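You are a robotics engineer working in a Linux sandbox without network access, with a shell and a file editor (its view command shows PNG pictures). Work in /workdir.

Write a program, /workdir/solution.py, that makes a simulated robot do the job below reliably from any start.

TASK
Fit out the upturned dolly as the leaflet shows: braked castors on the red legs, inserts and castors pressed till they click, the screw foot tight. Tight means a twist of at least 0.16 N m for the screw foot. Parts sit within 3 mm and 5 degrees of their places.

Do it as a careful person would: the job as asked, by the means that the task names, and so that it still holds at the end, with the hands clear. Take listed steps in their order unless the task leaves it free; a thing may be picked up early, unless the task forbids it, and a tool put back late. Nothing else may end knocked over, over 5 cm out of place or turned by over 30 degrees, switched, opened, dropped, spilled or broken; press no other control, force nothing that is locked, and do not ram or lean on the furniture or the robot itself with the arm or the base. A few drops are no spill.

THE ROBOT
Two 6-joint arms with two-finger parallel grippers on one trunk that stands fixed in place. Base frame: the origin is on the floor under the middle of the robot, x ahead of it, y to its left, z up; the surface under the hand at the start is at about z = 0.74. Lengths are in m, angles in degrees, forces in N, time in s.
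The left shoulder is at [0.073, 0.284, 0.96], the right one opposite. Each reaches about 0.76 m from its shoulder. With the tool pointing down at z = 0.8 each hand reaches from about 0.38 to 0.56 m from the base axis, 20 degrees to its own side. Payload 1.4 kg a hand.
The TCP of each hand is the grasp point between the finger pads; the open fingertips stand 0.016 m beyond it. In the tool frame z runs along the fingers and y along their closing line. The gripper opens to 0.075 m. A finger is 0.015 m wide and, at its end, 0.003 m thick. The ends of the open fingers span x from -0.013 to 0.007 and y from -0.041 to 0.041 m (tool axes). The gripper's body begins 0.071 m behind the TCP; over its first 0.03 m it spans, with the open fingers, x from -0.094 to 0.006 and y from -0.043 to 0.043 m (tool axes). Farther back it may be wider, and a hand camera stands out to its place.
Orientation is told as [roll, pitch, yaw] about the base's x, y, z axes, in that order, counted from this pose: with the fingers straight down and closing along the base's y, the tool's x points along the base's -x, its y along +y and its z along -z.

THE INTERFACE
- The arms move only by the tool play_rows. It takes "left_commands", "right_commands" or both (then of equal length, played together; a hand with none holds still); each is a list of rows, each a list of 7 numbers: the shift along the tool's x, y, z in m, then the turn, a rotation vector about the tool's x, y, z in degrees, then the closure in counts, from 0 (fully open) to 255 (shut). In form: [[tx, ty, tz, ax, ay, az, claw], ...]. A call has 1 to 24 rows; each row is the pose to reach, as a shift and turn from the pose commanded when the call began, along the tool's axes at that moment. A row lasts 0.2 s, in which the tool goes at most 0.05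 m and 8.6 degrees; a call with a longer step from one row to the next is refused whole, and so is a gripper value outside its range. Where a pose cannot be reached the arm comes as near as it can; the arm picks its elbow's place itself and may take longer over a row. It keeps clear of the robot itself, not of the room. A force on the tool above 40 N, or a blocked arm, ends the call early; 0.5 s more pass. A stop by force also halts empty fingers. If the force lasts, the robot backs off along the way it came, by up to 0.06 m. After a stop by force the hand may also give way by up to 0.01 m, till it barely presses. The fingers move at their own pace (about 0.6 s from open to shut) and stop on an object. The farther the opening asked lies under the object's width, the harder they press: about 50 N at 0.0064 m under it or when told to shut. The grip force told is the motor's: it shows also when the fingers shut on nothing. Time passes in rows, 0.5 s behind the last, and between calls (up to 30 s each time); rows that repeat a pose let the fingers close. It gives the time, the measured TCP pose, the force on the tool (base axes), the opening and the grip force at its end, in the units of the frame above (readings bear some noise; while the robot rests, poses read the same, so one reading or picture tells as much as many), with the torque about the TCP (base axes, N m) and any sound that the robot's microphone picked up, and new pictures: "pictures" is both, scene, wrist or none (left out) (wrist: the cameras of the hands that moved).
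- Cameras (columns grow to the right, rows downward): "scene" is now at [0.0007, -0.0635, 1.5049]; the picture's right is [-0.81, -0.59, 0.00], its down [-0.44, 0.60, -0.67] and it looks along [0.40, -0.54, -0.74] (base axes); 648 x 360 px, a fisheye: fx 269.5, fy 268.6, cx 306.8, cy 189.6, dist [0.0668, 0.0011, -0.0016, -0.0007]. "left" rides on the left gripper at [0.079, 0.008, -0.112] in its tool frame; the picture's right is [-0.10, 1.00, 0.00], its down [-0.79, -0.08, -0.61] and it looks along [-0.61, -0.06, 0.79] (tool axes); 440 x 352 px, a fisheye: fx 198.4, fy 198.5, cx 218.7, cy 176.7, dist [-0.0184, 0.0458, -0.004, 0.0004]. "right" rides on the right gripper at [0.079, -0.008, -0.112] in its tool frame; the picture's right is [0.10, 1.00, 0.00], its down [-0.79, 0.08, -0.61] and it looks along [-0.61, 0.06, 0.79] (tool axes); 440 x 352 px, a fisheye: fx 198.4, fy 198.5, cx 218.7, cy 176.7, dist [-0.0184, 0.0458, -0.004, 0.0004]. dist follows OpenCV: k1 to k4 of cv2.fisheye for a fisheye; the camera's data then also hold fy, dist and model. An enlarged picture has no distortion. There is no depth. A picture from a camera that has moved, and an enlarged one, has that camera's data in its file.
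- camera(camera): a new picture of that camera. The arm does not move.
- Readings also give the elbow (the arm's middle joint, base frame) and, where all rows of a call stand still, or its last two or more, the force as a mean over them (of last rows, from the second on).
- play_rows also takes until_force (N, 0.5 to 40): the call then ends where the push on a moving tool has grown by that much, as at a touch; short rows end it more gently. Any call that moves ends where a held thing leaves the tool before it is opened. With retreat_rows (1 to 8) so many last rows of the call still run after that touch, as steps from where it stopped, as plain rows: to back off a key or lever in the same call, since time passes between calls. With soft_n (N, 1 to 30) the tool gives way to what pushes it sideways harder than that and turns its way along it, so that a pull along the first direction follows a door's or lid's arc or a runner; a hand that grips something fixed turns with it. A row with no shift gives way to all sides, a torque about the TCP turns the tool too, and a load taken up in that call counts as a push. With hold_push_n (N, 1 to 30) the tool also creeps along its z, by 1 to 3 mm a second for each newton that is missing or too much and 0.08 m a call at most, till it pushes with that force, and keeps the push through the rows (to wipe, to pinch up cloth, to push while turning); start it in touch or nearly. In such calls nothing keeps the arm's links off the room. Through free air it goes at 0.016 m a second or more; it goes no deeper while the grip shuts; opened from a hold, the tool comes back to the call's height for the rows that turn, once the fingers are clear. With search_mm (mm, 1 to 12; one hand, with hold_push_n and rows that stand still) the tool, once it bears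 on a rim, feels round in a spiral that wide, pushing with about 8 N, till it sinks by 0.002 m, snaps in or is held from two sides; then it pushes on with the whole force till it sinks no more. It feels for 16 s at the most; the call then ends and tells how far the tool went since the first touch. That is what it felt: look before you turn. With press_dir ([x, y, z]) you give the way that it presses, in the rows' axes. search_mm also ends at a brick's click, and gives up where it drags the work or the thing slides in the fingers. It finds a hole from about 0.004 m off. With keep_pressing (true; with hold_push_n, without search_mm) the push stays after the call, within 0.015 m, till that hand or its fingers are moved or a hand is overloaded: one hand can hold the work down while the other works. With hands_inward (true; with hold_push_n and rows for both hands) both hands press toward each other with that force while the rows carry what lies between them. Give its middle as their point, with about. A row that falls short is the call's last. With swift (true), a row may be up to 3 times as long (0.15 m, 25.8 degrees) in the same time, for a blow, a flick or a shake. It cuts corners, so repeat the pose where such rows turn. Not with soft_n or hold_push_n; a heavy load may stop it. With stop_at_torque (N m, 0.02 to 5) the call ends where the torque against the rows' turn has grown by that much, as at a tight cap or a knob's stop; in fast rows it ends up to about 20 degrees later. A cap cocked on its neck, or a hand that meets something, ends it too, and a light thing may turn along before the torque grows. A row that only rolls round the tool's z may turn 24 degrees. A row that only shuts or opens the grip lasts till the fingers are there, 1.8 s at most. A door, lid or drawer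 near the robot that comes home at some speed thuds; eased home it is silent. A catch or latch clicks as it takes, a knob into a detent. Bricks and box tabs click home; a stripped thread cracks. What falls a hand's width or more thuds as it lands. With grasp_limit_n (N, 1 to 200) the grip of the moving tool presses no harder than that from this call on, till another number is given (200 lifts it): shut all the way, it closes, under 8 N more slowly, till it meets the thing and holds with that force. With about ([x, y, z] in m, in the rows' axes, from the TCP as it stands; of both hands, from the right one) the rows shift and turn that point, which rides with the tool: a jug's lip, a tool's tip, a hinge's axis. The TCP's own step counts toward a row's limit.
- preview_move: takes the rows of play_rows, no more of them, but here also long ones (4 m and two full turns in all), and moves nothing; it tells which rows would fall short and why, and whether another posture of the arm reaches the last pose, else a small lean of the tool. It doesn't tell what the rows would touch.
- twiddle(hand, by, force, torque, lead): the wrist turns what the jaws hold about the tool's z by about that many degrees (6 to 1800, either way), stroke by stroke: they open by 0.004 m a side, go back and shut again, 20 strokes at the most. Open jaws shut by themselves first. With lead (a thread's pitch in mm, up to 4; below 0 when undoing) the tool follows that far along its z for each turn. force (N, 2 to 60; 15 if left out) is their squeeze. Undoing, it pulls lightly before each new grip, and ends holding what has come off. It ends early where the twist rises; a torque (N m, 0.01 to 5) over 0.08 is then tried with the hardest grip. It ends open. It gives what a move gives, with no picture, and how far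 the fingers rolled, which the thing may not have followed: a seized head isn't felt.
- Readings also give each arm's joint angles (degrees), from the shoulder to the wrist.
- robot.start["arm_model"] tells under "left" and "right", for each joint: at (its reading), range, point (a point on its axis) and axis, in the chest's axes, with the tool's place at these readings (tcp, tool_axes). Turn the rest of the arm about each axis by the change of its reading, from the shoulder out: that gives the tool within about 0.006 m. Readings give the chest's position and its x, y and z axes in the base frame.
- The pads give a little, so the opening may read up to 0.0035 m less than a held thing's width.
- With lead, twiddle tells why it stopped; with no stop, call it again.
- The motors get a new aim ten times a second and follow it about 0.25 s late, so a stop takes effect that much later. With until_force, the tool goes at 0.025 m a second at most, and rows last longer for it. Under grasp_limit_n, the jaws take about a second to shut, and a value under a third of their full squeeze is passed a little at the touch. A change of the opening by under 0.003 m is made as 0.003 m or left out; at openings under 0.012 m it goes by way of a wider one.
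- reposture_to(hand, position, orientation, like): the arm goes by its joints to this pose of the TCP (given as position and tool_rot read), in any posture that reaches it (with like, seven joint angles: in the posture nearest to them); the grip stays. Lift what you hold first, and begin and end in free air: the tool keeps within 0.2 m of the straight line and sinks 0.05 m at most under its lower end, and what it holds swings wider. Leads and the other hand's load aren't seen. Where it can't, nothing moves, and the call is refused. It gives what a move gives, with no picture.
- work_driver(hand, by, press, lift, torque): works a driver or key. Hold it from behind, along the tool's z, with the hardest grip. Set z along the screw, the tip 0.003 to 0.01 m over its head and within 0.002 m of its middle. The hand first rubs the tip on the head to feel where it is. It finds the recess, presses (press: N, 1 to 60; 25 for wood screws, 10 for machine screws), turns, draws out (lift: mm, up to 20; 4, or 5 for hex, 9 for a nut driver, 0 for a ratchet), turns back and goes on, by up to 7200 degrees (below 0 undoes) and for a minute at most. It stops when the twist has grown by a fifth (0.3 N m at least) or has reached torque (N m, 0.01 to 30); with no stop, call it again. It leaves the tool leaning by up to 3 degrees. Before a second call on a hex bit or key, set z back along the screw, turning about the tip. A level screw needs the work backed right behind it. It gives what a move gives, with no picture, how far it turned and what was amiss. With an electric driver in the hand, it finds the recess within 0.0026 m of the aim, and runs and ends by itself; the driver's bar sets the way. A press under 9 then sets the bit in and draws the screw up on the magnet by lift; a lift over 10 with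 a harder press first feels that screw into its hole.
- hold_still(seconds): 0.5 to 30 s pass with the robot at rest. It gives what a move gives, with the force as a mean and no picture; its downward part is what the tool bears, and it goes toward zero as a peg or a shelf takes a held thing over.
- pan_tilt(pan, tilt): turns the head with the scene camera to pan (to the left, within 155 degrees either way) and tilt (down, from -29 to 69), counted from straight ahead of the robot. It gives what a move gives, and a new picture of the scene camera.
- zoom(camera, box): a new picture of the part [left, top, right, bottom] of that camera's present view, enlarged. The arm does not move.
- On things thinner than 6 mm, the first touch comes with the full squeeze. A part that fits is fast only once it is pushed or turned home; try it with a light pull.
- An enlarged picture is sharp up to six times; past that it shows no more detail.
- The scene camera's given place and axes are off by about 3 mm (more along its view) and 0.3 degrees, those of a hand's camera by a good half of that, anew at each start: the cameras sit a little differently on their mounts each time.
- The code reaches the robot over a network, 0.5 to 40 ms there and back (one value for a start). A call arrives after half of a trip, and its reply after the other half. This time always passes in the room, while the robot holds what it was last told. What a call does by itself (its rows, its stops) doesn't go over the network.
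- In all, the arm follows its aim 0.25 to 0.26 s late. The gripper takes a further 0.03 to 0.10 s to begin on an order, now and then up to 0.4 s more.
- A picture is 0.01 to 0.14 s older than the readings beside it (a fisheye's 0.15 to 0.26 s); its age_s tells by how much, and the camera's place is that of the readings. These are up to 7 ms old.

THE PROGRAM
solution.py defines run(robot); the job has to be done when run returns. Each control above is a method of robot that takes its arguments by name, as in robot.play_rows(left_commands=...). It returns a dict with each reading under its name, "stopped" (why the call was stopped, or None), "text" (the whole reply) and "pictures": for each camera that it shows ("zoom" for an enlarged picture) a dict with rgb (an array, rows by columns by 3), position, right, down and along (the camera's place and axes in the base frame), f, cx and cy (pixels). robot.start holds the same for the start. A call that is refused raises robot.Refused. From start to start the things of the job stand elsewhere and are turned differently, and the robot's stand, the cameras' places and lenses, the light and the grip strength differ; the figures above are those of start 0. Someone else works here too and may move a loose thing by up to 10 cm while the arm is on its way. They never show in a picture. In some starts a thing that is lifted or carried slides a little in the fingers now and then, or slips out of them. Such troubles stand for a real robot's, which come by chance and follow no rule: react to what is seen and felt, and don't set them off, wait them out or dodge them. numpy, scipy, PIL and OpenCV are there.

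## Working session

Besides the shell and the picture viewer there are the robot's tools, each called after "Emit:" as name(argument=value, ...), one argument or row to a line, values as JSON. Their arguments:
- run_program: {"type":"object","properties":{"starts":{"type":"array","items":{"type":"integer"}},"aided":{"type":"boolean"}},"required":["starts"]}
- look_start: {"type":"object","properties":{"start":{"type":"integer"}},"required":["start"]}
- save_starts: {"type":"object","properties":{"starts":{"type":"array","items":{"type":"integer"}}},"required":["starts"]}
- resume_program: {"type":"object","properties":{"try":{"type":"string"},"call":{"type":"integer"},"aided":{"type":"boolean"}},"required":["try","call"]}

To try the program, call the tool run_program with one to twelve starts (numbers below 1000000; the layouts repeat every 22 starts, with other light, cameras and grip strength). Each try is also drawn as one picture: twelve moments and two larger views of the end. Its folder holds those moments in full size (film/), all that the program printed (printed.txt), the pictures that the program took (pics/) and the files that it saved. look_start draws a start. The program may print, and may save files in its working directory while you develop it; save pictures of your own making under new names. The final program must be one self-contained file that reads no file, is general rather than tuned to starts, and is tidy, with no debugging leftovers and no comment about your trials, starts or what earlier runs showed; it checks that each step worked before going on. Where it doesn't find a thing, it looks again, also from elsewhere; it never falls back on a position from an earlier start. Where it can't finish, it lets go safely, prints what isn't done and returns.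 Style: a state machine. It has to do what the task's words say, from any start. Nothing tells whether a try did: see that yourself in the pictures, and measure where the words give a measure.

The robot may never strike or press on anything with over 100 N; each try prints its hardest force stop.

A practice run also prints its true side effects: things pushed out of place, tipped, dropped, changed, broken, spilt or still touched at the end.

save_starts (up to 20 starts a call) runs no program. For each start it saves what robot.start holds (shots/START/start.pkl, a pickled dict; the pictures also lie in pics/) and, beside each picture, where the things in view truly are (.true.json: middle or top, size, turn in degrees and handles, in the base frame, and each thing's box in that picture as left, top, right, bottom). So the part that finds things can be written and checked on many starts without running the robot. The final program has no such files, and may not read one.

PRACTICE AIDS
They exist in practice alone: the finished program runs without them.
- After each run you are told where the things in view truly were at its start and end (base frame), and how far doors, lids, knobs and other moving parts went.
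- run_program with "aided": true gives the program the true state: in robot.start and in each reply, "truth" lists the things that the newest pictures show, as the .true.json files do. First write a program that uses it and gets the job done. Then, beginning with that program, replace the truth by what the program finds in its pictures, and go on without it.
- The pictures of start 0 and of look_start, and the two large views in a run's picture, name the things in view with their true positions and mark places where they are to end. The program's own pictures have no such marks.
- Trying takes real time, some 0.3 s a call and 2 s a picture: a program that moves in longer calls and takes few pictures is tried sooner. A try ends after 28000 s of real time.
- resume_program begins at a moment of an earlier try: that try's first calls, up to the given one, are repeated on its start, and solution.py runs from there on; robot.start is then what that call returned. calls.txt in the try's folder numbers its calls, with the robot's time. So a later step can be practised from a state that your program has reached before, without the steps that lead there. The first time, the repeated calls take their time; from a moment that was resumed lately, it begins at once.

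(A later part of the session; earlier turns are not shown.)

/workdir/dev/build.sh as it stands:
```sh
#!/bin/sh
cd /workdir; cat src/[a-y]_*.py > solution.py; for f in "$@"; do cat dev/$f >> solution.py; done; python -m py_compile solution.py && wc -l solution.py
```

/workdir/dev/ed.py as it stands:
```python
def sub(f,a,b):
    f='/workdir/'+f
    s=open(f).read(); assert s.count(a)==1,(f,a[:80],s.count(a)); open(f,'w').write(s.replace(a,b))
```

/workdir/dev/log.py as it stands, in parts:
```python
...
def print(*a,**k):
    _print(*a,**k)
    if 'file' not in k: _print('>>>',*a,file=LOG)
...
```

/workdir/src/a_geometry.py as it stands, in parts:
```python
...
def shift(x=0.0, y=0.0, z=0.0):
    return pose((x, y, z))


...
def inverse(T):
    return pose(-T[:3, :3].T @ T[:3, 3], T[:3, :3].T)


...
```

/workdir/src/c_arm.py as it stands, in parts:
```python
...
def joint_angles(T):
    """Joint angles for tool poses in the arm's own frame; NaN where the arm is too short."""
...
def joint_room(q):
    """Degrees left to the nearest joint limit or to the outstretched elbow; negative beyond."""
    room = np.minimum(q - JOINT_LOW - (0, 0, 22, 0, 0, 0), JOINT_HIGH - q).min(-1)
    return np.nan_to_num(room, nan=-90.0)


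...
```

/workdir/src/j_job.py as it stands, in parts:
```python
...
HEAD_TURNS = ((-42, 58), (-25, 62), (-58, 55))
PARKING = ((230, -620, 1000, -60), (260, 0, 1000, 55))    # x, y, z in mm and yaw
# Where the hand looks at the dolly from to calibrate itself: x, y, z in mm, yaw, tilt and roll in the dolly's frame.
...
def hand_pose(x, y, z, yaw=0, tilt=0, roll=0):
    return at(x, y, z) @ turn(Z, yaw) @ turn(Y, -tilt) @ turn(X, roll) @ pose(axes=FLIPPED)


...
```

```bash
cd /workdir; cat src/f_find.py src/i_eyes.py; cat dev/log.py
```

```text
# ---------------------------------------------------------------- finding things

CELL = 0.003
GROUND = np.stack(np.meshgrid(np.arange(0.12, 0.85, CELL), np.arange(-0.95, 0.25, CELL), TABLE), -1)[:, :, 0]

# Tests on the logarithms of red, green and blue, taken against the table's.
COLOURS = {"blue": lambda r, g, b: b - r > 0.75,
           "yellow": lambda r, g, b: (g - b > 0.55) & (g > -0.5),
           "black": lambda r, g, b: (r < -0.75) & (g < -0.55) & (b - r < 0.75),
           "white": lambda r, g, b: (b > 0.3) & (g > 0.1),
           "grey": lambda r, g, b: (b - r > 0.28) & (b - r < 0.75) & (g > -0.7) & (g < 0.2),
           "wood": lambda r, g, b: (r - b > 0.12) & (g < -0.15) & (r - g < 0.5)}


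def hidden(view, points, blockers, depth=1.2):
    """Which points have a blocker before them, or behind them within so many times their distance."""
    eye = view.camera[:3, 3]
    return np.any([solid.first_hit(eye, points - eye) < depth for solid in blockers] + [np.zeros(len(points))], axis=0)


def table_tone(view, blockers):
    """The logarithms of the table's colour in a view, or None if too little of it shows."""
    bare = GROUND[::3, ::3].reshape(-1, 3)
    bare = bare[view.shows(view.pixels(bare)) & (np.abs(bare[:, :2] - (0.4, -0.38)) < (0.2, 0.45)).all(1)]
    bare = bare[~hidden(view, bare, blockers)]
    return np.median(np.log(view.sample(view.pixels(bare)[None], 1.0)[0] + 6), axis=0) if len(bare) > 30 else None


def coloured(kind, view, pixels, tone):
    return COLOURS[kind.colour](*np.moveaxis(np.log(view.sample(pixels, 1.0) + 6) - tone, -1, 0)) & view.shows(pixels)


def convincing(kind, fit, view, tone):
    """Whether a fit has found most of a part's whole outline, with the part's colour inside it."""
    _, pixels, normals, _ = kind.shape.outline(fit.T, view, [])
    filled = coloured(kind, view, (pixels - 3 * normals)[None], tone).mean()
    return fit.found > max(0.66 * len(pixels), 75) and filled >= kind.solidity


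def colour_spots(kind, view, height, blockers, tone):
    """Places at that height where a patch of the kind's colour and size lies in plain sight, the likeliest first."""
    points = GROUND + Z * (height - TABLE)
    mask = coloured(kind, view, view.pixels(points), tone)
    mask[mask] = ~hidden(view, points[mask], blockers)
    size = 0.45 * kind.radius / CELL
    inner, outer = (cv2.GaussianBlur(mask.astype(np.float32), (0, 0), size * k, borderType=cv2.BORDER_CONSTANT)
                    for k in (1, 2))
    worth = inner - outer
    peaks = (worth == maximum_filter(worth, int(3 * size))) & (worth > 0.04)
    return points[peaks][np.argsort(-worth[peaks])]


def lying_belief(T, across, height, tilt, spin):
    """Information on the pose T of a thing that lies on the table, in the thing's own axes."""
    axes = np.kron(np.eye(2), T[:3, :3])
    return axes.T @ belief((across, across, height), (tilt, tilt, spin)) @ axes


def poses_about(kind, place):
    """The ways a thing of that kind can lie with its middle over a place."""
    step = 15 if kind.radius < 0.1 else 6
    poses = []
    for rest in kind.rests:
        period = 360 // len(kind.turns) if abs(rest[2, 2]) > 0.99 else 360
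        middle = carry(rest, kind.middle)
        poses += [shift(place[0], place[1], TABLE) @ turn(Z, yaw) @ shift(-middle[0], -middle[1]) @ rest
                  for yaw in range(0, period, step)]
    return poses


def spun(thing):
    """A thing's pose, turned about the upright through its middle in all the ways that look different."""
    period = 360 // len(thing.kind.turns) if abs(thing.T[2, 2]) > 0.9 else 360
    return [pose(thing.middle()) @ turn(Z, yaw) @ pose(-thing.middle()) @ thing.T for yaw in range(0, period, 15)]


def levelled(view, T, height):
    """The pose moved along the line of sight to a known height."""
    return pose(view.at_height(view.pixels(T[:3, 3]), height), T[:3, :3])


def nearest_turn(kind, T, like):
    return min(T @ kind.turns, key=lambda other: apart(other, like)[1])


def locate(kind, guesses, view, blockers, reach):
    """The best fit of a thing within reach mm of one of the guessed poses; None if nothing like it is there."""
    slack = kind.radius / MM * (7 if kind.radius < 0.1 else 3) * DEG
    slid = []
    for T in guesses:
        score, swung = slide_to_match(kind.shape, T, view, blockers, reach, slack / 2)
        before, after = carry(T, kind.middle), carry(swung, kind.middle)
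        slid.append((score, pose(view.at_height(view.pixels(after), before[2]) - before) @ T))
    slid.sort(key=lambda entry: -entry[0])
    reaches = [r for r in (16, 10, 6, 4) if r < 2 * slack] + [3, 2, 1.2, 0.8]
    fits = [fit_shape(kind.shape, T, [view], lying_belief(T, reach, 0.8 * slack, 0.1 * slack, 15), reaches, blockers)
            for score, T in slid[:4] if score > max(0.25, 0.8 * slid[0][0])]
    return max((fit for fit in fits if fit.good(0.33)), key=Fit.worth, default=None)


def search(kind, view, blockers, count):
    """Up to count things of a kind that lie on the table and are not among the blockers."""
    found, tone = [], table_tone(view, blockers)
    if tone is None:
        return found
    for place in colour_spots(kind, view, TABLE + carry(kind.rests[0], kind.middle)[2], blockers, tone)[:count + 5]:
        others = list(blockers) + [solid for thing in found for solid in thing.solids()]
        if len(found) < count and not hidden(view, place[None], others[len(blockers):])[0]:
            fit = locate(kind, poses_about(kind, place), view, others, min(0.55 * kind.radius / MM, 70))
            if fit and fit.good(kind.likeness) and (kind not in PARTS or convincing(kind, fit, view, tone)):
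                found.append(Thing(kind, levelled(view, fit.T, TABLE + kind.rests[0][2, 3])))
    return found


def search_rack(rack, view, blockers):
    """The castors and the foot that stand in the rack's holes."""
    found = []
    for y in RACK_SLOTS:
        slot = rack.T @ at(0, y, RACK_TOP)
        if any(solid.distance(carry(slot, Z * 0.02)) < 0.01 for solid in blockers):
            continue
        fits = [(locate(kind, [slot @ turn(Z, yaw) for yaw in yaws], view, blockers, 8), kind)
                for kind, yaws in ((PLAIN, range(0, 360, 15)), (FOOT, (0, 15, 30)))]
        fits = [(fit.share, fit.T, kind) for fit, kind in fits if fit and fit.good(kind.likeness)]
        if fits:
            _, T, kind = max(fits, key=lambda entry: entry[0])
            kind = castor_sort(T, view, blockers) if kind is PLAIN else kind
            if kind is not None:
                found.append(Thing(kind, levelled(view, T, slot[2, 3] + (2 * MM if kind is FOOT else 0))))
    return found


def castor_sort(T, view, blockers):
    """Braked or plain, by the red pedal; None if the pedal's place does not show."""
    points = carry(T, np.array(list(itertools.product((28, 32, 36, 40, 44), (-9, -6, -3, 0, 3, 6, 9), (16,)))) * MM)
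    points = points[~hidden(view, points, list(blockers) + Thing(PLAIN, T).solids(), 1.0)]
    if len(points) < 4:
        return None
    red, green, _ = np.log(view.sample(view.pixels(points)[None], 0.6)[0] + 6).T
    return BRAKED if np.mean(red - green > 0.6) > 0.25 else PLAIN


# ---------------------------------------------------------------- keeping track with the cameras

class Eyes:
    """Keeps the bench and the hand's calibration in step with what the cameras show."""

    def __init__(self, hand, bench):
        self.hand, self.bench, self.model = hand, bench, hand.model

    def blockers(self, *but):
        held = [] if self.hand.part in (None, *but) else self.hand.load().solids()
        return self.hand.solids() + held + self.bench.solids(*but)

    def missing(self, kind):
        """How many parts of a kind are not surely accounted for."""
        known = sum(thing.kind is kind and thing.sure for thing in self.bench.things + [self.hand.part] if thing)
        return sum(seat.kind is kind for seat in self.bench.seats()) - known

    def any_missing(self):
        return any(self.missing(kind) for kind in PARTS)

    def scene_views(self, pan, tilt):
        """The head camera's whole picture, and enlargements along the table."""
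        robot = self.hand.robot
        picture = self.hand.arm.note(robot.pan_tilt(pan=pan, tilt=tilt))["pictures"]["scene"]
        return [View(picture)] + [View(zoom_on(robot, "scene", picture, camera_pose(picture), np.array([0.42, y, TABLE]), 0.27))
                                  for y in (-0.38, -0.06, -0.68)]

    def find_fixtures(self, views):
        """Looks for whichever of the dolly, the leaflet and the rack is not known yet."""
        for kind, order in ((DOLLY, (1, 0)), (LEAFLET, (0,)), (RACK, (2, 0))):
            for k in order:
                if not self.bench.of(kind):
                    self.bench.things += search(kind, views[k], self.blockers(), 1)
        if self.bench.dolly is None and self.bench.of(DOLLY):
            self.bench.dolly = self.bench.of(DOLLY)[0]
            self.model.put_dolly(self.bench.dolly.T, 0, 0)

    def find_parts(self, view, sure):
        """Adds the missing parts that a view shows."""
        for rack in self.bench.of(RACK):
            if any(self.missing(kind) for kind in (FOOT, PLAIN, BRAKED)):
                self.add(search_rack(rack, view, self.blockers(rack)), sure)
        for kind in PARTS:
            if self.missing(kind) and kind.rests:
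                self.add(search(kind, view, self.blockers(), self.missing(kind)), sure)

    def add(self, parts, sure):
        for part in parts:
            if self.missing(part.kind):
                part.sure = sure
                self.bench.things.append(part)
        self.bench.forget(part for part in self.bench.loose() if not part.sure and not self.missing(part.kind))

    def in_sight(self, thing, view):
        """Whether a view would show most of a thing's outline."""
        middle = thing.middle()
        if (middle - view.camera[:3, 3]) @ view.camera[:3, 2] < 0.05 or not view.shows(view.pixels(middle), 25):
            return False
        whole, seen = (len(thing.kind.shape.outline(thing.T, view, others)[0]) for others in ([], self.blockers(thing)))
        return seen > 0.7 * whole

    def relocate(self, thing, view, reach):
        """The fit of a thing within reach mm of where it is thought to be, or None."""
        fit = locate(thing.kind, spun(thing), view, self.blockers(thing), reach)
        if fit is not None:
            fit.T = nearest_turn(thing.kind, fit.T, thing.T)
        return fit

    def trim(self, thing, view):
        """Corrects the pose of a thing that is known to within a few millimetres; tells whether that worked."""
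        prior = lying_belief(thing.T, 3, 1.2, 0.5, 4)
        fit = fit_shape(thing.kind.shape, thing.T, [view], prior, (4, 2, 1, 0.6), self.blockers(thing))
        if fit.good(thing.kind.likeness - 0.1):
            thing.T = fit.T
        return thing.T is fit.T

    def refresh(self, view):
        """Corrects the places of the things in a view, forgets the parts that are gone and looks for the missing."""
        for part in self.bench.loose():
            if self.in_sight(part, view):
                fit = self.relocate(part, view, 15)
                if fit and fit.good(part.kind.likeness):
                    part.T, part.sure = levelled(view, fit.T, part.T[2, 3]), True
                elif fit is None and np.linalg.norm(part.middle() - view.camera[:3, 3]) < 0.36:
                    self.bench.forget([part])
        self.find_parts(view, True)

    def find_dolly(self, view, q=None):
        """Fits the dolly in a view of the hand's camera and learns from it; gives the pose that this view shows."""
        model, dolly = self.model, self.bench.dolly
        q = self.hand.arm.q if q is None else q
        guess, view = model.dolly(), view.taken_from(model.camera(q))
        blockers = self.blockers(dolly) if q is self.hand.arm.q else hand_solids(model.tool(q), OPENING)
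        model.put_dolly(guess, 0.25, 0.08)
        fit = fit_shape(DOLLY.shape, guess, [view], model.dolly_belief(q) / 9, (4, 2, 1, 0.6), blockers)
        if not fit.good(0.62, 60):
            prior = np.linalg.inv(np.linalg.inv(model.dolly_belief(q) / 9) + np.linalg.inv(belief((8, 8, 1), (0.1, 0.1, 3))))
            start = slide_to_match(DOLLY.shape, guess, view, blockers, 25, 3)[1]
            fit = max(fit, fit_shape(DOLLY.shape, guess, [view], prior, (8, 5, 3, 2, 1, 0.6), blockers, start),
                      key=lambda other: other.share)
            if not fit.good(0.5, 60):
                raise Trouble("the dolly is not where it was")
        seen = inverse(view.camera) @ fit.T
        if model.surprise(q, seen, fit.information) > 40:
            model.put_dolly(guess, 6, 2)
        model.learn(q, seen, fit.information)
        self.bench.move_dolly(model.dolly())
        return model.camera(q) @ seen

    def find_load(self, view):
        """Measures how the part sits between the fingers."""
        hand = self.hand
        view, shape, guess = view.taken_from(self.model.camera()), hand.load_shape(), hand.load().T
        blockers = self.blockers(hand.part)
        fit = fit_shape(shape, guess, [view], belief(1.5, 2), (3, 2, 1, 0.6, 0.5), blockers)
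        if not fit.good(hand.part.kind.likeness + 0.08):
            for tilt in range(-40, 41, 10):
                leaning = hand.tool() @ at(z=8) @ turn(Y, tilt) @ at(z=-8) @ hand.hold
                start = slide_to_match(shape, leaning, view, blockers, 10, 1)[1]
                other = fit_shape(shape, leaning, [view], belief(4, 6), (4, 3, 2, 1, 0.6, 0.5), blockers, start)
                if other.worth() > 1.08 * fit.worth() and abs((inverse(hand.tool()) @ other.T)[1, 3] - hand.hold[1, 3]) < 0.004:
                    fit = other
            if not fit.good(0.5):
                raise Trouble(f"the {hand.part.kind.name} does not show between the fingers")
        hand.hold = inverse(hand.tool()) @ fit.T

    def seated(self, seat, view):
        """The pose of a seat's part in the frame of the seat, or None if it does not show there."""
        part, kind = seat.part, seat.kind
        dolly = self.find_dolly(view)
        view, home, blockers = view.taken_from(self.model.camera()), dolly @ seat.T, self.blockers(part)
        now = dolly @ inverse(self.bench.dolly.T) @ part.T
        guesses = [now @ turn(Z, yaw) for yaw in (0, 15, 30)] if kind is FOOT else [now]
        fits = [fit_shape(kind.shape, T, [view], belief((1, 1, 2), (2, 2, 8)), (3, 2, 1, 0.6), blockers) for T in guesses]
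        if not any(fit.good(0.62) for fit in fits):
            fits += [fit_shape(kind.shape, home @ shift(z=out), [view], belief(3, 8), (5, 3, 2, 1, 0.6), blockers)
                     for out in np.arange(0, kind.depth + 0.004, 0.004)]
        fit = max(fits, key=lambda other: other.share * min(other.found, 40))
        return nearest_turn(kind, inverse(home) @ fit.T, I) if fit.good(0.5, 20) else None

    def viewpoint_for(self, thing):
        """A pose of the hand from which the camera sees the most of a part, with the dolly round it."""
        poses = self.hand.viewpoints(thing.middle(), 0.11, self.bench.space())[:40]
        lens, others = View(self.hand.robot.start["pictures"]["right"]), self.bench.solids(thing)
        shown = [len(thing.kind.shape.outline(thing.T, lens.taken_from(T @ self.model.mount()), others)[0]) - k / 2
                 for k, T in enumerate(poses)]
        if not shown:
            raise Trouble(f"no free place to look at the {thing.kind.name} from")
        return poses[np.argmax(shown)]


# ---- development log
import pickle, time, traceback
from PIL import Image
np.set_printoptions(precision=2, suppress=True, linewidth=170)
U6=np.r_[[1e3]*3,[1/DEG]*3]
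LOG=open('log.txt','w',buffering=1)
def log(*a): print(*a,file=LOG)
_KNOWN=('time','position','tool_rot','ft_force','ft_torque','width','finger_force','joint angles','elbow','joints allow','chest','head pan','mean force')
class _Robot:
    def __init__(s,r): s.r=r; s.start=r.start; s.Refused=r.Refused; s.n=0; s.p=0
    def __getattr__(s,name):
        f=getattr(s.r,name)
        def call(**k):
            s.n+=1; r=f(**k); s.p+=name=='zoom'; extra=[l for l in r.get('text','').split('\n') if l and not any(w in l.split(':')[0] for w in _KNOWN)]
            if extra and name not in('zoom','camera'): log('   !',s.n,name,extra)
            return r
        return call
def _wrap(cls,name,after):
    old=getattr(cls,name)
    def new(s,*a,**k):
        pre=(s.hand.hold, s.model.dolly(), s.hand.tool(), getattr(a[0],'T',None) if a else None, s.model.tool(s.hand.arm.q)) if cls is Eyes else None
        try: r=old(s,*a,**k)
        except Exception as e:
            after(s,e,a,pre); raise
        after(s,r,a,pre); return r
    setattr(cls,name,new)
_fits=[]
_fs=fit_shape
def fit_shape(*a,**k):
    f=_fs(*a,**k); _fits.append(f); return f
def _best():
    f=max(_fits,key=lambda f:f.share*min(f.found,60),default=None); n=len(_fits); _fits.clear(); return 'none' if f is None else '%d/%.2f x%d'%(f.found,f.share,n)
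def _pic(s): return '#%d'%s.hand.robot.p
_wrap(Eyes,'find_dolly',lambda s,r,a,p: log('   dolly',_pic(s),_best(),r if isinstance(r,Exception) else (to_step(inverse(p[1])@s.model.dolly())*U6)[[0,1,5]],'' if isinstance(r,Exception) else 'local %s'%(((r@inverse(s.model.dolly())@s.hand.tool())[:3,3]-s.hand.tool()[:3,3])*1e3)))
_wrap(Eyes,'find_load',lambda s,r,a,p: log('   load',_pic(s),_best(),r or '',(s.hand.hold[:3,3]-p[0][:3,3])*1e3,to_step(s.hand.hold@inverse(p[0]))[3:]/DEG,'w %.1f'%(s.hand.arm.width*1e3)))
_wrap(Eyes,'seated',lambda s,r,a,p: log('   seated',_pic(s),a[0].kind.name,_best(),to_step(r)*U6 if isinstance(r,np.ndarray) else r,'fast' if a[0].fast else ''))
_wrap(Eyes,'relocate',lambda s,r,a,p: log('   reloc',_pic(s),a[0].kind.name,a[0].middle()[:2].round(2),_best(),np.r_[(carry(r.T,a[0].kind.middle)-a[0].middle())*1e3,apart(r.T,a[0].T)[1]].round(1) if isinstance(r,Fit) else r) if s.hand.state is not State.SEARCH or not (isinstance(r,Fit) and r.good(a[0].kind.likeness)) else _best())
_wrap(Eyes,'trim',lambda s,r,a,p: log('   trim',_pic(s),_best(),r,(a[0].T[:3,3]-p[3][:3,3])@p[2][:3,:3]*1e3))
_wrap(Eyes,'find_parts',lambda s,r,a,p: (_best(),log('   parts',_pic(s),'missing',[s.missing(k) for k in PARTS])))
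_wrap(Hand,'settle',lambda s,r,a,p: log('   settle',(inverse(a[0])@s.tool())[:3,3]*1e3))
_wrap(Job,'feed',lambda s,r,a,p: log('   feed to %.0f gap %.1f'%(a[2]*1e3,s.gap()*1e3),s.arm.force))
_creep=Hand.creep
def creep(s,poses,point=None,force=0):
    r=_creep(s,poses,point,force)
    if s.state in(State.PLUG,State.PRESS,State.POKE,State.TIGHTEN) and s.job.move.place is not None:
        m=s.job.move; T=s.tool()@(s.hold if s.part else inverse(m.grip) if s.state is State.POKE else s.hold)
        d=T[:3,3]-m.place[:3,3]; ax=m.place[:3,2]; side=unit(np.cross(Z,ax)) if abs(ax[2])<.5 else X
        if s.state is State.TIGHTEN: log('      twist %.2f'%s.arm.twist)
        else: log('      F %.1f gap %.1f side %.1f up %.1f'%(np.linalg.norm(force),d@ax*1e3,d@side*1e3,d@np.cross(ax,side)*1e3),s.arm.force)
    return r
Hand.creep=creep
_step=Job.step
def _logged(s,state):
    s.hand.state=state; m=s.move; t0=time.process_time()
    log('%s t=%.0f call=%d'%(state.name,s.arm.reply['time'],s.robot.n), '%s -> %s cost %.0f lean %.0f'%(m.part.kind.name+str(m.part.middle()[:2].round(2)),m.seat.where if m.seat else m.place[:2,3].round(2),m.cost,np.arccos(min(1,-(m.part.T@m.grip)[2,2]))/DEG) if state is State.LOOK else 'twist %.2f'%s.arm.twist if state in(State.RELEASE,State.SCREW,State.TIGHTEN) else '')
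    return _step(s,state)
Job.step=_logged
_print=print
def print(*a,**k):
    _print(*a,**k)
    if 'file' not in k: _print('>>>',*a,file=LOG)
def run(robot):
    J=Job(_Robot(robot))
    J.hand.job=J
    J.run()
```

```bash
cd /workdir; cat dev/dv.py | head -40; cat dev/ed.py; cat dev/util.py; cat dev/show.py; cat dev/lay.py
```

```text
import sys,glob,pickle,time
from util import *
for f in sorted(glob.glob('/workdir/src/[a-y]_*.py')):
    exec(compile(open(f).read(),f,'exec'),globals())
def overlay(view,items,blockers=(),scale=2,gamma=0.6,crop=None):
    im=(255*(view.rgb/255.)**gamma).astype(np.uint8)
    im=cv2.resize(im,None,fx=scale,fy=scale,interpolation=cv2.INTER_CUBIC)
    for shape,T in items:
        pts,pix,nrm,keys=shape.outline(T,view,blockers)
        if not len(pts): continue
        off,st=find_edges(view,pix,nrm,keys,3)
        for u,o,s in zip(pix,off,st):
            c=(0,255,0) if s>.3 and abs(o)<1 else (255,255,0) if s>.3 else (255,0,255)
            cv2.circle(im,tuple(np.int32(((u+.5)*scale-.5)*16)),16,c,-1,cv2.LINE_AA,4)
    if crop: im=im[int(crop[1]*scale):int(crop[3]*scale),int(crop[0]*scale):int(crop[2]*scale)]
    return im
from scipy.spatial import cKDTree
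def fit_dims(build,P,free,obs,reaches=(3,2,1.5,1,.7,.7),verbose=True,sig=5):
    """obs: list of dict(views,T,prior,blockers). Joint fit of dims and poses"""
    P=dict(P)
    for reach in reaches:
        s=build(P); alt=[build({**P,k:P[k]+0.05}) for k in free]
        H=np.eye(len(free))/sig**2; g=np.zeros(len(free)); n=0; ne=0
        for o in obs:
            f=fit_shape(s,o.get('T0',o['T']),o['views'],o['prior'],(reach,),o['blockers'],start=o['T']); o['T']=f.T; o['fit']=f
            Js=[];rs=[];ws=[]
            for v in o['views']:
                pts,pix,nrm,keys=s.outline(f.T,v,o['blockers'])
                if len(pts)<5: continue
                off,st,sl,sc=edge_system(s,f.T,v,o['blockers'],reach)
                cols=[]
                for a in alt:
                    p2,x2,n2,k2=a.outline(f.T,v,o['blockers'])
                    d,i=cKDTree(np.c_[p2,n2*.002]).query(np.c_[pts,nrm*.002])
                    c=dot(x2[i]-pix,nrm)/0.05; c[np.abs(c)>3*sc]=0; cols.append(c)
                noise=np.hypot(.3,.12*sc); width=np.maximum(.4*reach*sc,2*noise)
                Js.append(np.c_[sl,np.array(cols).T]); rs.append(off); ws.append(st/(1+(off/width)**2)**2/(8*noise**2))
            if not Js: continue
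            J=np.vstack(Js); r=np.concatenate(rs); w=np.concatenate(ws)
            A=J.T@(J*w[:,None]); b=J.T@(w*r); A[:6,:6]+=o['prior']; b[:6]+=o['prior']@to_step(inverse(f.T)@o.get('T0',f.T))
def sub(f,a,b):
    f='/workdir/'+f
    s=open(f).read(); assert s.count(a)==1,(f,a[:80],s.count(a)); open(f,'w').write(s.replace(a,b))
import json, numpy as np, cv2
from PIL import Image
from scipy.spatial.transform import Rotation as Rot
np.set_printoptions(precision=4, suppress=True, linewidth=170)
def load(path):
    path=path.replace('.png','').replace('.json','')
    d=json.load(open(path+'.json'))
    for k in ('position','right','down','along','dist'):
        if k in d: d[k]=np.array(d[k])
    d['rgb']=np.array(Image.open(path+'.png').convert('RGB'))
    return d
def camR(p): 
    R=np.stack([p['right'],p['down'],p['along']],1); u,s,v=np.linalg.svd(R); return u@v
def ray(p,uv):
    uv=np.atleast_2d(np.array(uv,float))
    x=(uv[:,0]-p['cx'])/p['f']; y=(uv[:,1]-p['cy'])/p.get('fy',p['f'])
    if 'dist' in p:
        td=np.hypot(x,y); th=td.copy(); k=p['dist']
        for _ in range(10):
            t2=th*th; th=td/(1+t2*(k[0]+t2*(k[1]+t2*(k[2]+t2*k[3]))))
        s=np.sin(th)/np.maximum(td,1e-9); d=np.stack([x*s,y*s,np.cos(th)],1)
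    else:
        d=np.stack([x,y,np.ones_like(x)],1); d/=np.linalg.norm(d,axis=1,keepdims=True)
    return d@camR(p).T
def onz(p,uv,z):
    d=ray(p,uv); return p['position']+d*((z-p['position'][2])/d[:,2])[:,None]
def proj(p,X):
    c=(np.atleast_2d(X)-p['position'])@camR(p)
    if 'dist' in p:
        r=np.hypot(c[:,0],c[:,1]); th=np.arctan2(r,c[:,2]); k=p['dist']; t2=th*th
        s=th*(1+t2*(k[0]+t2*(k[1]+t2*(k[2]+t2*k[3]))))/np.maximum(r,1e-9)
    else: s=1/c[:,2]
    return np.stack([p['cx']+p['f']*c[:,0]*s,p['cy']+p.get('fy',p['f'])*c[:,1]*s],1)
def montage(ims,cols,out='/tmp/a.png',size=None,labels=None):
    ims=[np.array(Image.open(i).convert('RGB')) if isinstance(i,str) else i for i in ims]
    if size: ims=[cv2.resize(i,(size,int(i.shape[0]*size/i.shape[1])),interpolation=cv2.INTER_AREA if size<i.shape[1] else cv2.INTER_CUBIC) for i in ims]
    h=max(i.shape[0] for i in ims); w=max(i.shape[1] for i in ims); rows=(len(ims)+cols-1)//cols
    W=np.zeros((rows*h,cols*w,3),np.uint8)
    for k,i in enumerate(ims):
        i=i.copy()
        if labels: cv2.putText(i,str(labels[k]),(4,16),0,0.5,(255,255,0),1,cv2.LINE_AA)
        W[(k//cols)*h:(k//cols)*h+i.shape[0],(k%cols)*w:(k%cols)*w+i.shape[1]]=i
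    Image.fromarray(W).save(out)
def plot(series,out='/tmp/a.png',cols=3,size=400):
    """series: list of (title,[(x,y,colour),...],(x0,x1,y0,y1))"""
    ims=[]
    for title,sets,(x0,x1,y0,y1) in series:
        im=np.full((size,size,3),255,np.uint8); f=lambda x,y:(int((x-x0)/(x1-x0)*size),int((y1-y)/(y1-y0)*size))
        sx=10**np.floor(np.log10((x1-x0)/2.5)); sy=10**np.floor(np.log10((y1-y0)/2.5))
        for g in np.arange(np.ceil(x0/sx),x1/sx)*sx: cv2.line(im,f(g,y0),f(g,y1),(0,0,0) if abs(g)<1e-9 else (220,220,220))
        for g in np.arange(np.ceil(y0/sy),y1/sy)*sy: cv2.line(im,f(x0,g),f(x1,g),(0,0,0) if abs(g)<1e-9 else (220,220,220))
        for xs,ys,c in sets:
            for x,y in zip(xs,ys):
                if np.isfinite(x+y): cv2.circle(im,f(x,y),2,c,-1)
        cv2.putText(im,f'{title} grid {sx:g},{sy:g}',(4,14),0,.45,(0,0,0),1,cv2.LINE_AA); cv2.rectangle(im,(0,0),(size-1,size-1),(0,0,0)); ims.append(im)
    montage(ims,cols,out)
import glob as _g
def zooms(run):
    return [None]+sorted(_g.glob(f'/workdir/runs/{run}/pics/*_zoom.png'),key=lambda f:int(f.split('/')[-1].split('_')[0]))
import sys,os
from util import *
Zs=zooms(sys.argv[1]); ns=[int(a) for a in sys.argv[2:]]
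if os.path.exists('/tmp/a.png'): os.remove('/tmp/a.png')
ims=[(255*(np.array(Image.open(Zs[n]).convert('RGB'))/255.)**.7).astype(np.uint8) for n in ns]
montage(ims,3 if len(ns)>4 or len(ns)==3 else 2,size=500 if len(ns)>4 or len(ns)==3 else 640,labels=ns)
from dv import *
def layout(st):
    seen=[]
    for f in sorted(glob.glob(f'/workdir/shots/{st}/pics/*.true.json')):
        d=json.load(open(f))
        for t in (d if isinstance(d,list) else d['things']):
            if not any(t['centre']==u['centre'] for u in seen): seen.append(t)
    D=Thing(DOLLY,shift(.37,-.39,.74)@turn(Z,-90)); L=[D]
    for t in seen:
        T=pose(t['centre'])@turn(Z,t['yaw']); k={k.name:k for k in(BUFFER,RING,INSERT,PLAIN,BRAKED)}.get(t['name'])
        if k is None: continue
        if k is BUFFER: T=T@turn(Y,-90)
        L.append(Thing(k,T@pose(-k.middle)))
    C=[t for t in L if t.kind in(PLAIN,BRAKED)]; c=np.mean([t.T[:3,3] for t in C],0); a=heading(C[0].T)
    L.append(Thing(RACK,shift(c[0],c[1],.74)@turn(Z,a))); L.append(Thing(FOOT,shift(c[0],c[1],.772)))
    return L
if __name__=='__main__':
  for st in range(20):
    L=layout(st); S=Space([t for t in L if t.kind is not DOLLY]); out=[]
    for seat in leaflet_steps()[0][:2]:
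        G=BUFFER.grips; T=np.array([L[0].T@seat.T@s@g for g in G[:7] for s in BUFFER.turns]); T=T[T[:,2,2]<-.5]
        back=pose(L[0].T[:3,:3]@seat.T[:3,2]*.017)
        out.append(np.round(S.clearance(back@T,hand_balls(.025),floor=1)*1e3).astype(int))
        out.append(np.round(S.clearance((back@L[0].T@seat.T)[None],np.c_[BUFFER.corners,np.zeros(16)],floor=1)*1e3).astype(int))
    print(st,len(L),L[-2].T[:2,3],round(heading(L[-2].T)),*out)
```

```bash
cd /workdir; cat src/b_vision.py
```

```text
# ---------------------------------------------------------------- pictures and the fitting of shapes

FISHEYE_SHIFT = 0.33    # pixels by which a fisheye picture lies off its enlargements


def camera_pose(picture):
    return pose(picture["position"], squared(np.column_stack([picture[k] for k in ("right", "down", "along")])))


class View:
    """A picture with its lens and the pose of its camera."""

    def __init__(self, picture, camera=None):
        self.rgb = np.ascontiguousarray(picture["rgb"])
        self.focal = np.array([picture["f"], picture.get("fy", picture["f"])], float)
        self.centre = np.array([picture["cx"], picture["cy"]], float)
        self.bend = np.array(picture["dist"], float) if picture.get("dist") is not None else None
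        if self.bend is not None:
            self.centre -= FISHEYE_SHIFT
        self.camera = camera_pose(picture) if camera is None else camera
        self.size = np.array(self.rgb.shape[1::-1])
        self.levels = {}

    def taken_from(self, camera):
        other = copy.copy(self)
        other.camera = camera
        return other

    def _stretch(self, angle):
        a, k = angle * angle, self.bend
        return 1 + a * (k[0] + a * (k[1] + a * (k[2] + a * k[3])))

    def pixels(self, points):
        local = (points - self.camera[:3, 3]) @ self.camera[:3, :3]
        if self.bend is None:
            scale = 1 / np.maximum(local[..., 2], 1e-4)
        else:
            radius = np.maximum(np.hypot(local[..., 0], local[..., 1]), 1e-9)
            angle = np.arctan2(radius, local[..., 2])
            scale = angle * self._stretch(np.minimum(angle, 1.4)) / radius
        return self.centre + self.focal * local[..., :2] * scale[..., None]

    def rays(self, pixels):
        flat = (np.asarray(pixels, float) - self.centre) / self.focal
        radius = np.maximum(np.linalg.norm(flat, axis=-1, keepdims=True), 1e-9)
        angle = np.arctan(radius)
        if self.bend is not None:
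            for _ in range(8):
                angle = radius / self._stretch(angle)
        return np.concatenate([flat / radius * np.sin(angle), np.cos(angle)], -1) @ self.camera[:3, :3].T

    def at_height(self, pixels, z):
        rays, eye = self.rays(pixels), self.camera[:3, 3]
        return eye + rays * (z - eye[2]) / np.minimum(rays[..., 2:], -1e-3)

    def shows(self, pixels, border=3):
        inside = np.all((pixels >= border) & (pixels <= self.size - 1 - border), axis=-1)
        if self.bend is not None:
            inside &= np.linalg.norm((pixels - self.centre) / self.focal, axis=-1) < 1.1
        return inside

    def sample(self, pixels, blur):
        """Colours between the pixels of the smoothed picture."""
        if blur not in self.levels:
            self.levels[blur] = cv2.GaussianBlur(self.rgb.astype(np.float32), (0, 0), blur)
        pixels = pixels.astype(np.float32)
        return cv2.remap(self.levels[blur], pixels[..., 0], pixels[..., 1], cv2.INTER_LINEAR,
                         borderMode=cv2.BORDER_REPLICATE)


# How the logarithms of red, green and blue differ from their surroundings; last, the worth of any difference.
TINTS = {"blue": (-0.5, 0.0, 0.5, 0), "red": (0.55, -0.55, 0.0, 0), "yellow": (0.2, 0.25, -0.45, 0),
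         "black": (-0.3, -0.2, -0.1, 0), "white": (-0.3, 0.2, 0.9, 0), "grey": (-0.6, 0.0, 0.6, 0.25),
         "light": (0.2, 0.2, 0.2, 0), "wood": (1.5, -0.6, -1.1, 0), "steel": (0, 0, 0, 0.4), None: (0, 0, 0, 0)}


class Solid:
    """A convex body, less an optional convex hole."""

    def __init__(self, corners, tint=None, hole=None, grow=0.0):
        self.corners, self.tint, self.hole, self.grow = np.asarray(corners, float), tint, hole, grow
        self.planes = np.unique(ConvexHull(self.corners).equations.round(6), axis=0)

    def moved(self, T, grow=None):
        other = Solid.__new__(Solid)
        other.corners, other.tint = carry(T, self.corners), self.tint
        other.planes, other.grow = self.planes @ inverse(T), self.grow if grow is None else grow
        other.hole = self.hole and self.hole.moved(T)
        return other

    def span(self, eye, rays):
        """Where rays enter and leave, in units of the rays."""
        slope = rays @ self.planes[:, :3].T
        slope[np.abs(slope) < 1e-12] = 1e-12
        t = -(self.planes[:, :3] @ eye + self.planes[:, 3] - self.grow) / slope
        return np.where(slope < 0, t, -np.inf).max(1), np.where(slope > 0, t, np.inf).min(1)

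    def first_hit(self, eye, rays):
        enter, leave = self.span(eye, rays)
        if self.hole is not None:
            start, end = self.hole.span(eye, rays)
            enter = np.where((start <= enter) & (enter < end), end, enter)
        return np.where((enter < leave) & (enter > 0), enter, np.inf)

    def distance(self, points):
        """A lower bound of the points' distance, negative inside."""
        return (points @ self.planes[:, :3].T + self.planes[:, 3]).max(-1)


def section(half, radius, spacing):
    """Points, outward normals and tangents round a rectangle with rounded corners."""
    core = np.broadcast_to(half, 2) - radius
    points, normals = [], []
    for k, sign in enumerate(((1, 1), (-1, 1), (-1, -1), (1, -1))):
        corner = core * sign
        count = int(round(radius * np.pi / 2 / spacing))
        for angle in (k + (np.arange(count) + 0.5) / max(count, 1)) * np.pi / 2:
            normals.append((np.cos(angle), np.sin(angle)))
            points.append(corner + radius * np.array(normals[-1]))
        normal = np.array([np.cos((k + 1) * np.pi / 2), np.sin((k + 1) * np.pi / 2)])
        along = np.array([-normal[1], normal[0]])
        length = 2 * core[k % 2]
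        count = int(round(length / spacing))
        for s in (np.arange(count) + 0.5) / max(count, 1):
            normals.append(normal)
            points.append(corner + radius * normal + along * length * s)
    points, normals = (np.pad(np.array(a), ((0, 0), (0, 1))) for a in (points, normals))
    return points, normals, np.cross(Z, normals)


def prism(rings):
    """Corners of a body with the given (z, half width, corner radius) sections."""
    corners = []
    for z, half, radius in rings:
        count = 4 if radius > 4 * MM else 1
        for k, sign in enumerate(((1, 1), (-1, 1), (-1, -1), (1, -1))):
            for angle in (k + np.arange(count + 1) / count) * np.pi / 2:
                corner = (np.broadcast_to(half, 2) - radius) * sign
                corners.append((corner[0] + radius * np.cos(angle), corner[1] + radius * np.sin(angle), z))
    return np.array(corners)


class Shape:
    """A rigid thing as the camera sees it: convex solids, and points along its edges.

    An edge point has a tangent, the normals of the two faces that meet there, a rounding radius, the tint
    of its outline, and the tint of its first face against the second where both are seen."""

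    def __init__(self, spacing=2 * MM, gloss=0.0):
        self.spacing, self.solids, self.rows, self.tints = spacing, [], [], []
        self.gloss = gloss    # sine of the glancing angle under which a face mirrors the table and loses its colour

    def edge(self, T, points, tangents, first, second, radius, tint, crease=None):
        n = len(points)
        vectors = [np.broadcast_to(v, (n, 3)) @ T[:3, :3].T for v in (tangents, first, second)]
        keys = [np.broadcast_to(TINTS[name], (n, 4)) for name in (tint, crease)]
        self.rows.append(np.column_stack([carry(T, points), *vectors, *keys, np.full(n, radius)]))
        self.tints += [tint] * n

    def line(self, T, a, b, first, second, radius, tint, crease=None):
        a, b = np.asarray(a, float), np.asarray(b, float)
        count = max(1, int(round(np.linalg.norm(b - a) / self.spacing)))
        points = a + (b - a) * (np.arange(count)[:, None] + 0.5) / count
        self.edge(T, points, unit(b - a), first, second, radius, tint, crease)

    def body(self, T, profile, tint, ends=(True, True), soft=0.0, hole=None, creases=None):
        """A convex body along z through (z, half width, corner radius) sections, its rims rounded by soft.

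        creases gives a tint for the sections whose rim shows against the body itself."""
        self.solids.append(Solid(prism(profile), tint, hole and Solid(prism(hole)), -0.35 * MM).moved(T))
        slopes = [unit(np.array([b[0] - a[0], np.mean(a[1]) - np.mean(b[1])]))
                  for a, b in zip(profile, profile[1:])]
        slopes = [np.array([0.0, -1.0])] + slopes + [np.array([0.0, 1.0])]
        for k, (z, half, radius) in enumerate(profile):
            last = k == len(profile) - 1
            if (k == 0 and not ends[0]) or (last and not ends[1]):
                continue
            points, normals, tangents = section(half, radius, self.spacing)
            lower, upper = (normals * s[0] + Z * s[1] for s in slopes[k:k + 2])
            core = points + Z * z - soft * (lower + upper) / (1 + dot(lower, upper))[:, None]
            self.edge(T, core, tangents, upper, lower, soft, tint, (creases or {}).get(k))
        for (z0, half, radius), (z1, other, _) in zip(profile, profile[1:]):
            if np.allclose(half, other):
                for sx, sy in itertools.product((-1, 1), repeat=2):
                    x, y = (np.broadcast_to(half, 2) - radius) * (sx, sy)
                    self.line(T, (x, y, z0), (x, y, z1), sx * X, sy * Y, radius, tint)
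        return self

    def plate(self, T, corners, thickness, tint):
        """A flat convex polygon (corners anticlockwise in x and y) from z = 0 to its thickness."""
        corners = np.pad(np.asarray(corners, float), ((0, 0), (0, 1)))
        self.solids.append(Solid(np.r_[corners, corners + Z * thickness], None, None, -0.2 * MM).moved(T))
        for a, b in zip(corners, np.roll(corners, -1, 0)):
            for z, face in ((0.0, -Z), (thickness, Z)):
                self.line(T, a + Z * z, b + Z * z, face, unit(np.cross(b - a, Z)), 0.0, tint)
        return self

    def mouth(self, T, half, radius, tint, crease, flare=0.0):
        """The rim of a hole that opens toward z; flare is the slope of the face round it."""
        points, normals, tangents = section(half, radius, self.spacing)
        self.edge(T, points, tangents, unit(Z - flare * normals), -normals, 0.0, tint, crease)
        return self

    def squashed(self, direction, ratio):
        """The shape with its extent along a direction changed by a ratio."""
        other, A = copy.copy(self), np.eye(3) + (ratio - 1) * np.outer(direction, direction)
        other.rows = [np.column_stack([rows[:, :3] @ A, rows[:, 3:]]) for rows in self.rows]
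        other.solids = [Solid(s.corners @ A, s.tint, s.hole and Solid(s.hole.corners @ A), s.grow) for s in self.solids]
        return other

    def outline(self, T, view, blockers):
        """The edge points that a view shows of the shape at pose T, in the shape's frame.

        Gives the points, their pixels, the directions across the edges in the picture and the tints."""
        if len(self.rows) > 1:
            self.rows = [np.vstack(self.rows)]
        rows = self.rows[0]
        back = inverse(T)
        eye = carry(back, view.camera[:3, 3])
        core, tangent, first, second = (rows[:, k:k + 3] for k in (0, 3, 6, 9))
        radius = rows[:, 20:]
        sight = eye - core
        facing = dot(first, sight) > radius[:, 0], dot(second, sight) > radius[:, 0]
        creased = facing[0] & facing[1] & rows[:, 16:20].any(1)
        across = sight - tangent * dot(sight, tangent)[:, None]
        lean = radius / np.maximum(np.linalg.norm(across, axis=1, keepdims=True), 1e-6)
        out = unit(np.cross(tangent, sight))
        out *= np.sign(dot(out, np.where(creased[:, None], second - first, first + second)))[:, None]
        normal = np.where(creased[:, None], unit(first + second),
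                          out * np.sqrt(np.maximum(1 - lean ** 2, 0)) + unit(across) * lean)
        points = core + radius * normal
        pixels = view.pixels(carry(T, points))
        steep = np.abs(dot(tangent, unit(sight))) < 0.97
        plain = np.maximum(dot(first, unit(sight)), dot(second, unit(sight))) >= self.gloss
        keep = np.flatnonzero(((facing[0] != facing[1]) | creased) & steep & plain & view.shows(pixels))
        points, pixels, out, tangent, creased = (a[keep] for a in (points, pixels, out, tangent, creased))
        tints = np.array(self.tints, object)[keep]
        keys = np.where(creased[:, None], rows[keep, 16:20], rows[keep, 12:16])
        seen = np.ones(len(keep), bool)
        rays, beside = points - eye, points + out * 0.8 * MM - eye
        for solid in self.solids + [s.moved(back) for s in blockers]:
            seen &= solid.first_hit(eye, rays) > 0.997
            if solid.tint is not None:
                alike = np.flatnonzero((tints == solid.tint) & ~creased & seen)
                seen[alike] = np.isinf(solid.first_hit(eye, beside[alike]))
        points, pixels, out, tangent, keys = (a[seen] for a in (points, pixels, out, tangent, keys))
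        along = unit(view.pixels(carry(T, points + tangent * 1e-4)) - pixels)
        normals = along[:, ::-1] * (1, -1)
        normals *= np.sign(dot(normals, view.pixels(carry(T, points + out * 1e-4)) - pixels))[:, None]
        return points, pixels, normals, keys


def edge_profiles(view, pixels, normals, keys, reach):
    """Contrast of the expected tint across each edge point, within reach pixels."""
    stride = 0.5 if reach <= 5 else 1.0 if reach <= 14 else 2.0
    blur = 0.6 if reach <= 5 else stride
    pad = 3 if stride < 1 else 2
    count = int(np.ceil(reach / stride))
    offsets = np.arange(-count - pad, count + pad + 1) * stride
    grid = pixels[:, None] + offsets[:, None] * normals[:, None]
    side = 1.5 * (normals[:, ::-1] * (1, -1))[:, None]
    colours = sum(view.sample(grid + k * side, blur) for k in (-1, 0, 1)) / 3
    tone = np.log(colours + 6.0)
    change = tone[:, :-2 * pad] - tone[:, 2 * pad:]
    contrast = dot(change, keys[:, None, :3]) + keys[:, 3:] * np.linalg.norm(change, axis=-1)
    return offsets[pad:-pad], np.where(view.shows(grid[:, pad:-pad], 1), contrast, 0.0), colours


def find_edges(view, pixels, normals, keys, reach):
    """Offset in pixels and strength (0 to 1) of the likeliest edge near each point."""
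    offsets, contrast, colours = edge_profiles(view, pixels, normals, keys, reach)
    peak = np.zeros(contrast.shape, bool)
    peak[:, 1:-1] = (contrast[:, 1:-1] >= contrast[:, :-2]) & (contrast[:, 1:-1] > contrast[:, 2:])
    strength = np.clip((contrast - 0.04) / 0.16, 0, 1) * peak
    best = np.argmax(strength * (contrast + 0.1) * np.exp(-0.7 * (offsets / reach) ** 2), axis=1)
    rows = np.arange(len(best))
    pad = (colours.shape[1] - len(offsets)) // 2
    window = colours[rows[:, None], best[:, None] + np.arange(2 * pad + 1)]
    fall = np.maximum(-np.diff(dot(window, (window[:, 0] - window[:, -1])[:, None]), axis=1), 0) ** 2 + 1e-9
    middle = fall @ (np.arange(2 * pad) - pad + 0.5) / fall.sum(1)
    return offsets[best] + middle * (offsets[1] - offsets[0]), strength[rows, best]


class Fit:
    """The outcome of a fit: pose, its information matrix, and how much of the outline was found."""

    def __init__(self, T, information, found, expected, error):
        self.T, self.information, self.found, self.error = T, information, found, error
        self.share = found / max(expected, 1)

    def good(self, share=0.55, found=25):
        return self.share >= share and self.found >= found

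    def worth(self):
        return self.share * min(self.found, 60)


def edge_system(shape, T, view, blockers, reach):
    """Edge offsets in pixels, their strengths and their derivatives by a step of the shape."""
    points, pixels, normals, keys = shape.outline(T, view, blockers)
    if len(points) == 0:
        return np.zeros(0), np.zeros(0), np.zeros((0, 6)), np.zeros(0)
    world = carry(T, points)
    slope = np.column_stack([dot(view.pixels(world + 1e-5 * T[:3, k]) - pixels, normals) / 1e-5
                             for k in range(3)])
    scale = np.linalg.norm(slope, axis=1) * MM
    offsets, strength = find_edges(view, pixels, normals, keys, max(2.5, reach * np.median(scale)))
    return offsets, strength, np.column_stack([slope, np.cross(points, slope)]), scale


def fit_shape(shape, guess, views, prior, reaches=(4, 2, 1, 0.6), blockers=(), start=None):
    """Pose of a shape from its edges in some views; reaches are the shrinking search widths in mm."""
    T = guess if start is None else start
    for reach in reaches:
        parts = [edge_system(shape, T, view, blockers, reach) for view in views]
        offsets, strength, slopes, scale = (np.concatenate(a) for a in zip(*parts))
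        noise = np.hypot(0.3, 0.12 * scale)
        width = np.maximum(0.4 * reach * scale, 2.0 * noise)
        pull = to_step(inverse(T) @ guess)
        step = np.zeros(6)
        for k in range(6):
            misses = offsets - slopes @ step
            weights = strength / (1 + (misses / width / (2 if k == 0 else 1)) ** 2) ** 2 / (8 * noise ** 2)
            information = slopes.T @ (slopes * weights[:, None])
            step = np.linalg.solve(information + prior, slopes.T @ (weights * offsets) + prior @ pull)
        T = T @ to_pose(step)
    misses = np.abs(offsets - slopes @ step)
    hits = (strength > 0.3) & (misses < np.maximum(1.0, 0.4 * scale))
    error = float(np.sqrt(np.mean((misses / scale)[hits] ** 2))) if hits.any() else np.inf
    return Fit(T, information, int(hits.sum()), len(hits), error)


def slide_to_match(shape, T, view, blockers, reach, slack=0.0):
    """The swing about the camera (up to reach mm at the shape) that best lays the shape on the picture.

    Gives how well it then matches, with edges counted up to slack mm away, and the swung pose."""
    points, pixels, normals, keys = shape.outline(T, view, blockers)
    if len(points) < 10:
        return 0.0, T
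    middle, eye = pixels.mean(0), view.camera[:3, 3]
    scale = MM / np.linalg.norm(np.diff(view.rays([middle, middle + 0.707]), axis=0))
    scale /= np.linalg.norm(carry(T, points.mean(0)) - eye)
    reach *= scale
    offsets, contrast, _ = edge_profiles(view, pixels, normals, keys, 1.42 * reach)
    stride = offsets[1] - offsets[0]
    strength = maximum_filter1d(np.clip(contrast / 0.3, 0, 1), 1 + 2 * int(slack * scale / stride), axis=1)
    line = np.linspace(-reach, reach, min(2 * int(reach / stride) + 1, 41))
    moves = np.stack(np.meshgrid(line, line), -1).reshape(-1, 2)
    index = np.clip(np.rint((normals @ moves.T - offsets[0]) / stride).astype(int), 0, len(offsets) - 1)
    score = np.take_along_axis(strength, index, 1).sum(0) * (1 - 0.05 * dot(moves, moves) / reach ** 2)
    a, b = view.rays([middle, middle + moves[score.argmax()]])
    return score.max() / (len(points) + 10), pose(eye) @ to_pose(np.r_[0, 0, 0, np.cross(a, b)]) @ pose(-eye) @ T
```

```bash
cd /workdir/dev; cat > r1.py <<'E'
from dv import *
exec(open('/workdir/src/j_job.py').read())
base=shift(0,0,.96)@shift(.06,-.3)
for p in ((230,-620,1000,-60),(260,0,1000,55),(230,-620,960,-60),(260,0,960,55),(230,-620,1000,-60,20),(260,0,1000,55,20),(200,-640,1000,-65,20),(200,30,1000,65,20)):
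    q=joint_angles(inverse(base)@hand_pose(*p)); print(p,q.round(0),joint_room(q))
E
python r1.py
```

```text
(230, -620, 1000, -60) [-62.  32.  59.  89.  -0.  -2.] -1.2622510404158476
(260, 0, 1000, 55) [56. 32. 59. 89. -0.  1.] -0.9604769413970473
(230, -620, 960, -60) [-62.  31.  70.  79.  -0.  -2.] 8.786328585326231
(260, 0, 960, 55) [56. 30. 71. 79. -0.  1.] 9.03135045309024
(230, -620, 1000, -60, 20) [-62.  11.  88.  61.  -1.  -2.] 26.81640210702374
(260, 0, 1000, 55, 20) [56. 11. 88. 61.  0.  1.] 26.904266801475387
(200, -640, 1000, -65, 20) [-68.  12.  86.  61.  -1.  -3.] 26.552155803422274
(200, 30, 1000, 65, 20) [67. 10. 89. 61.  1.  2.] 26.98380945152737
```

```bash
cd /workdir/dev; python - <<'E'
from ed import sub
sub('src/j_job.py',"PARKING = ((230, -620, 1000, -60), (260, 0, 1000, 55))    # x, y, z in mm and yaw","PARKING = ((200, -640, 1000, -65, 20), (200, 30, 1000, 65, 20))    # x, y, z in mm, yaw and tilt")
E
./build.sh log.py
```

```text
2201 solution.py
```

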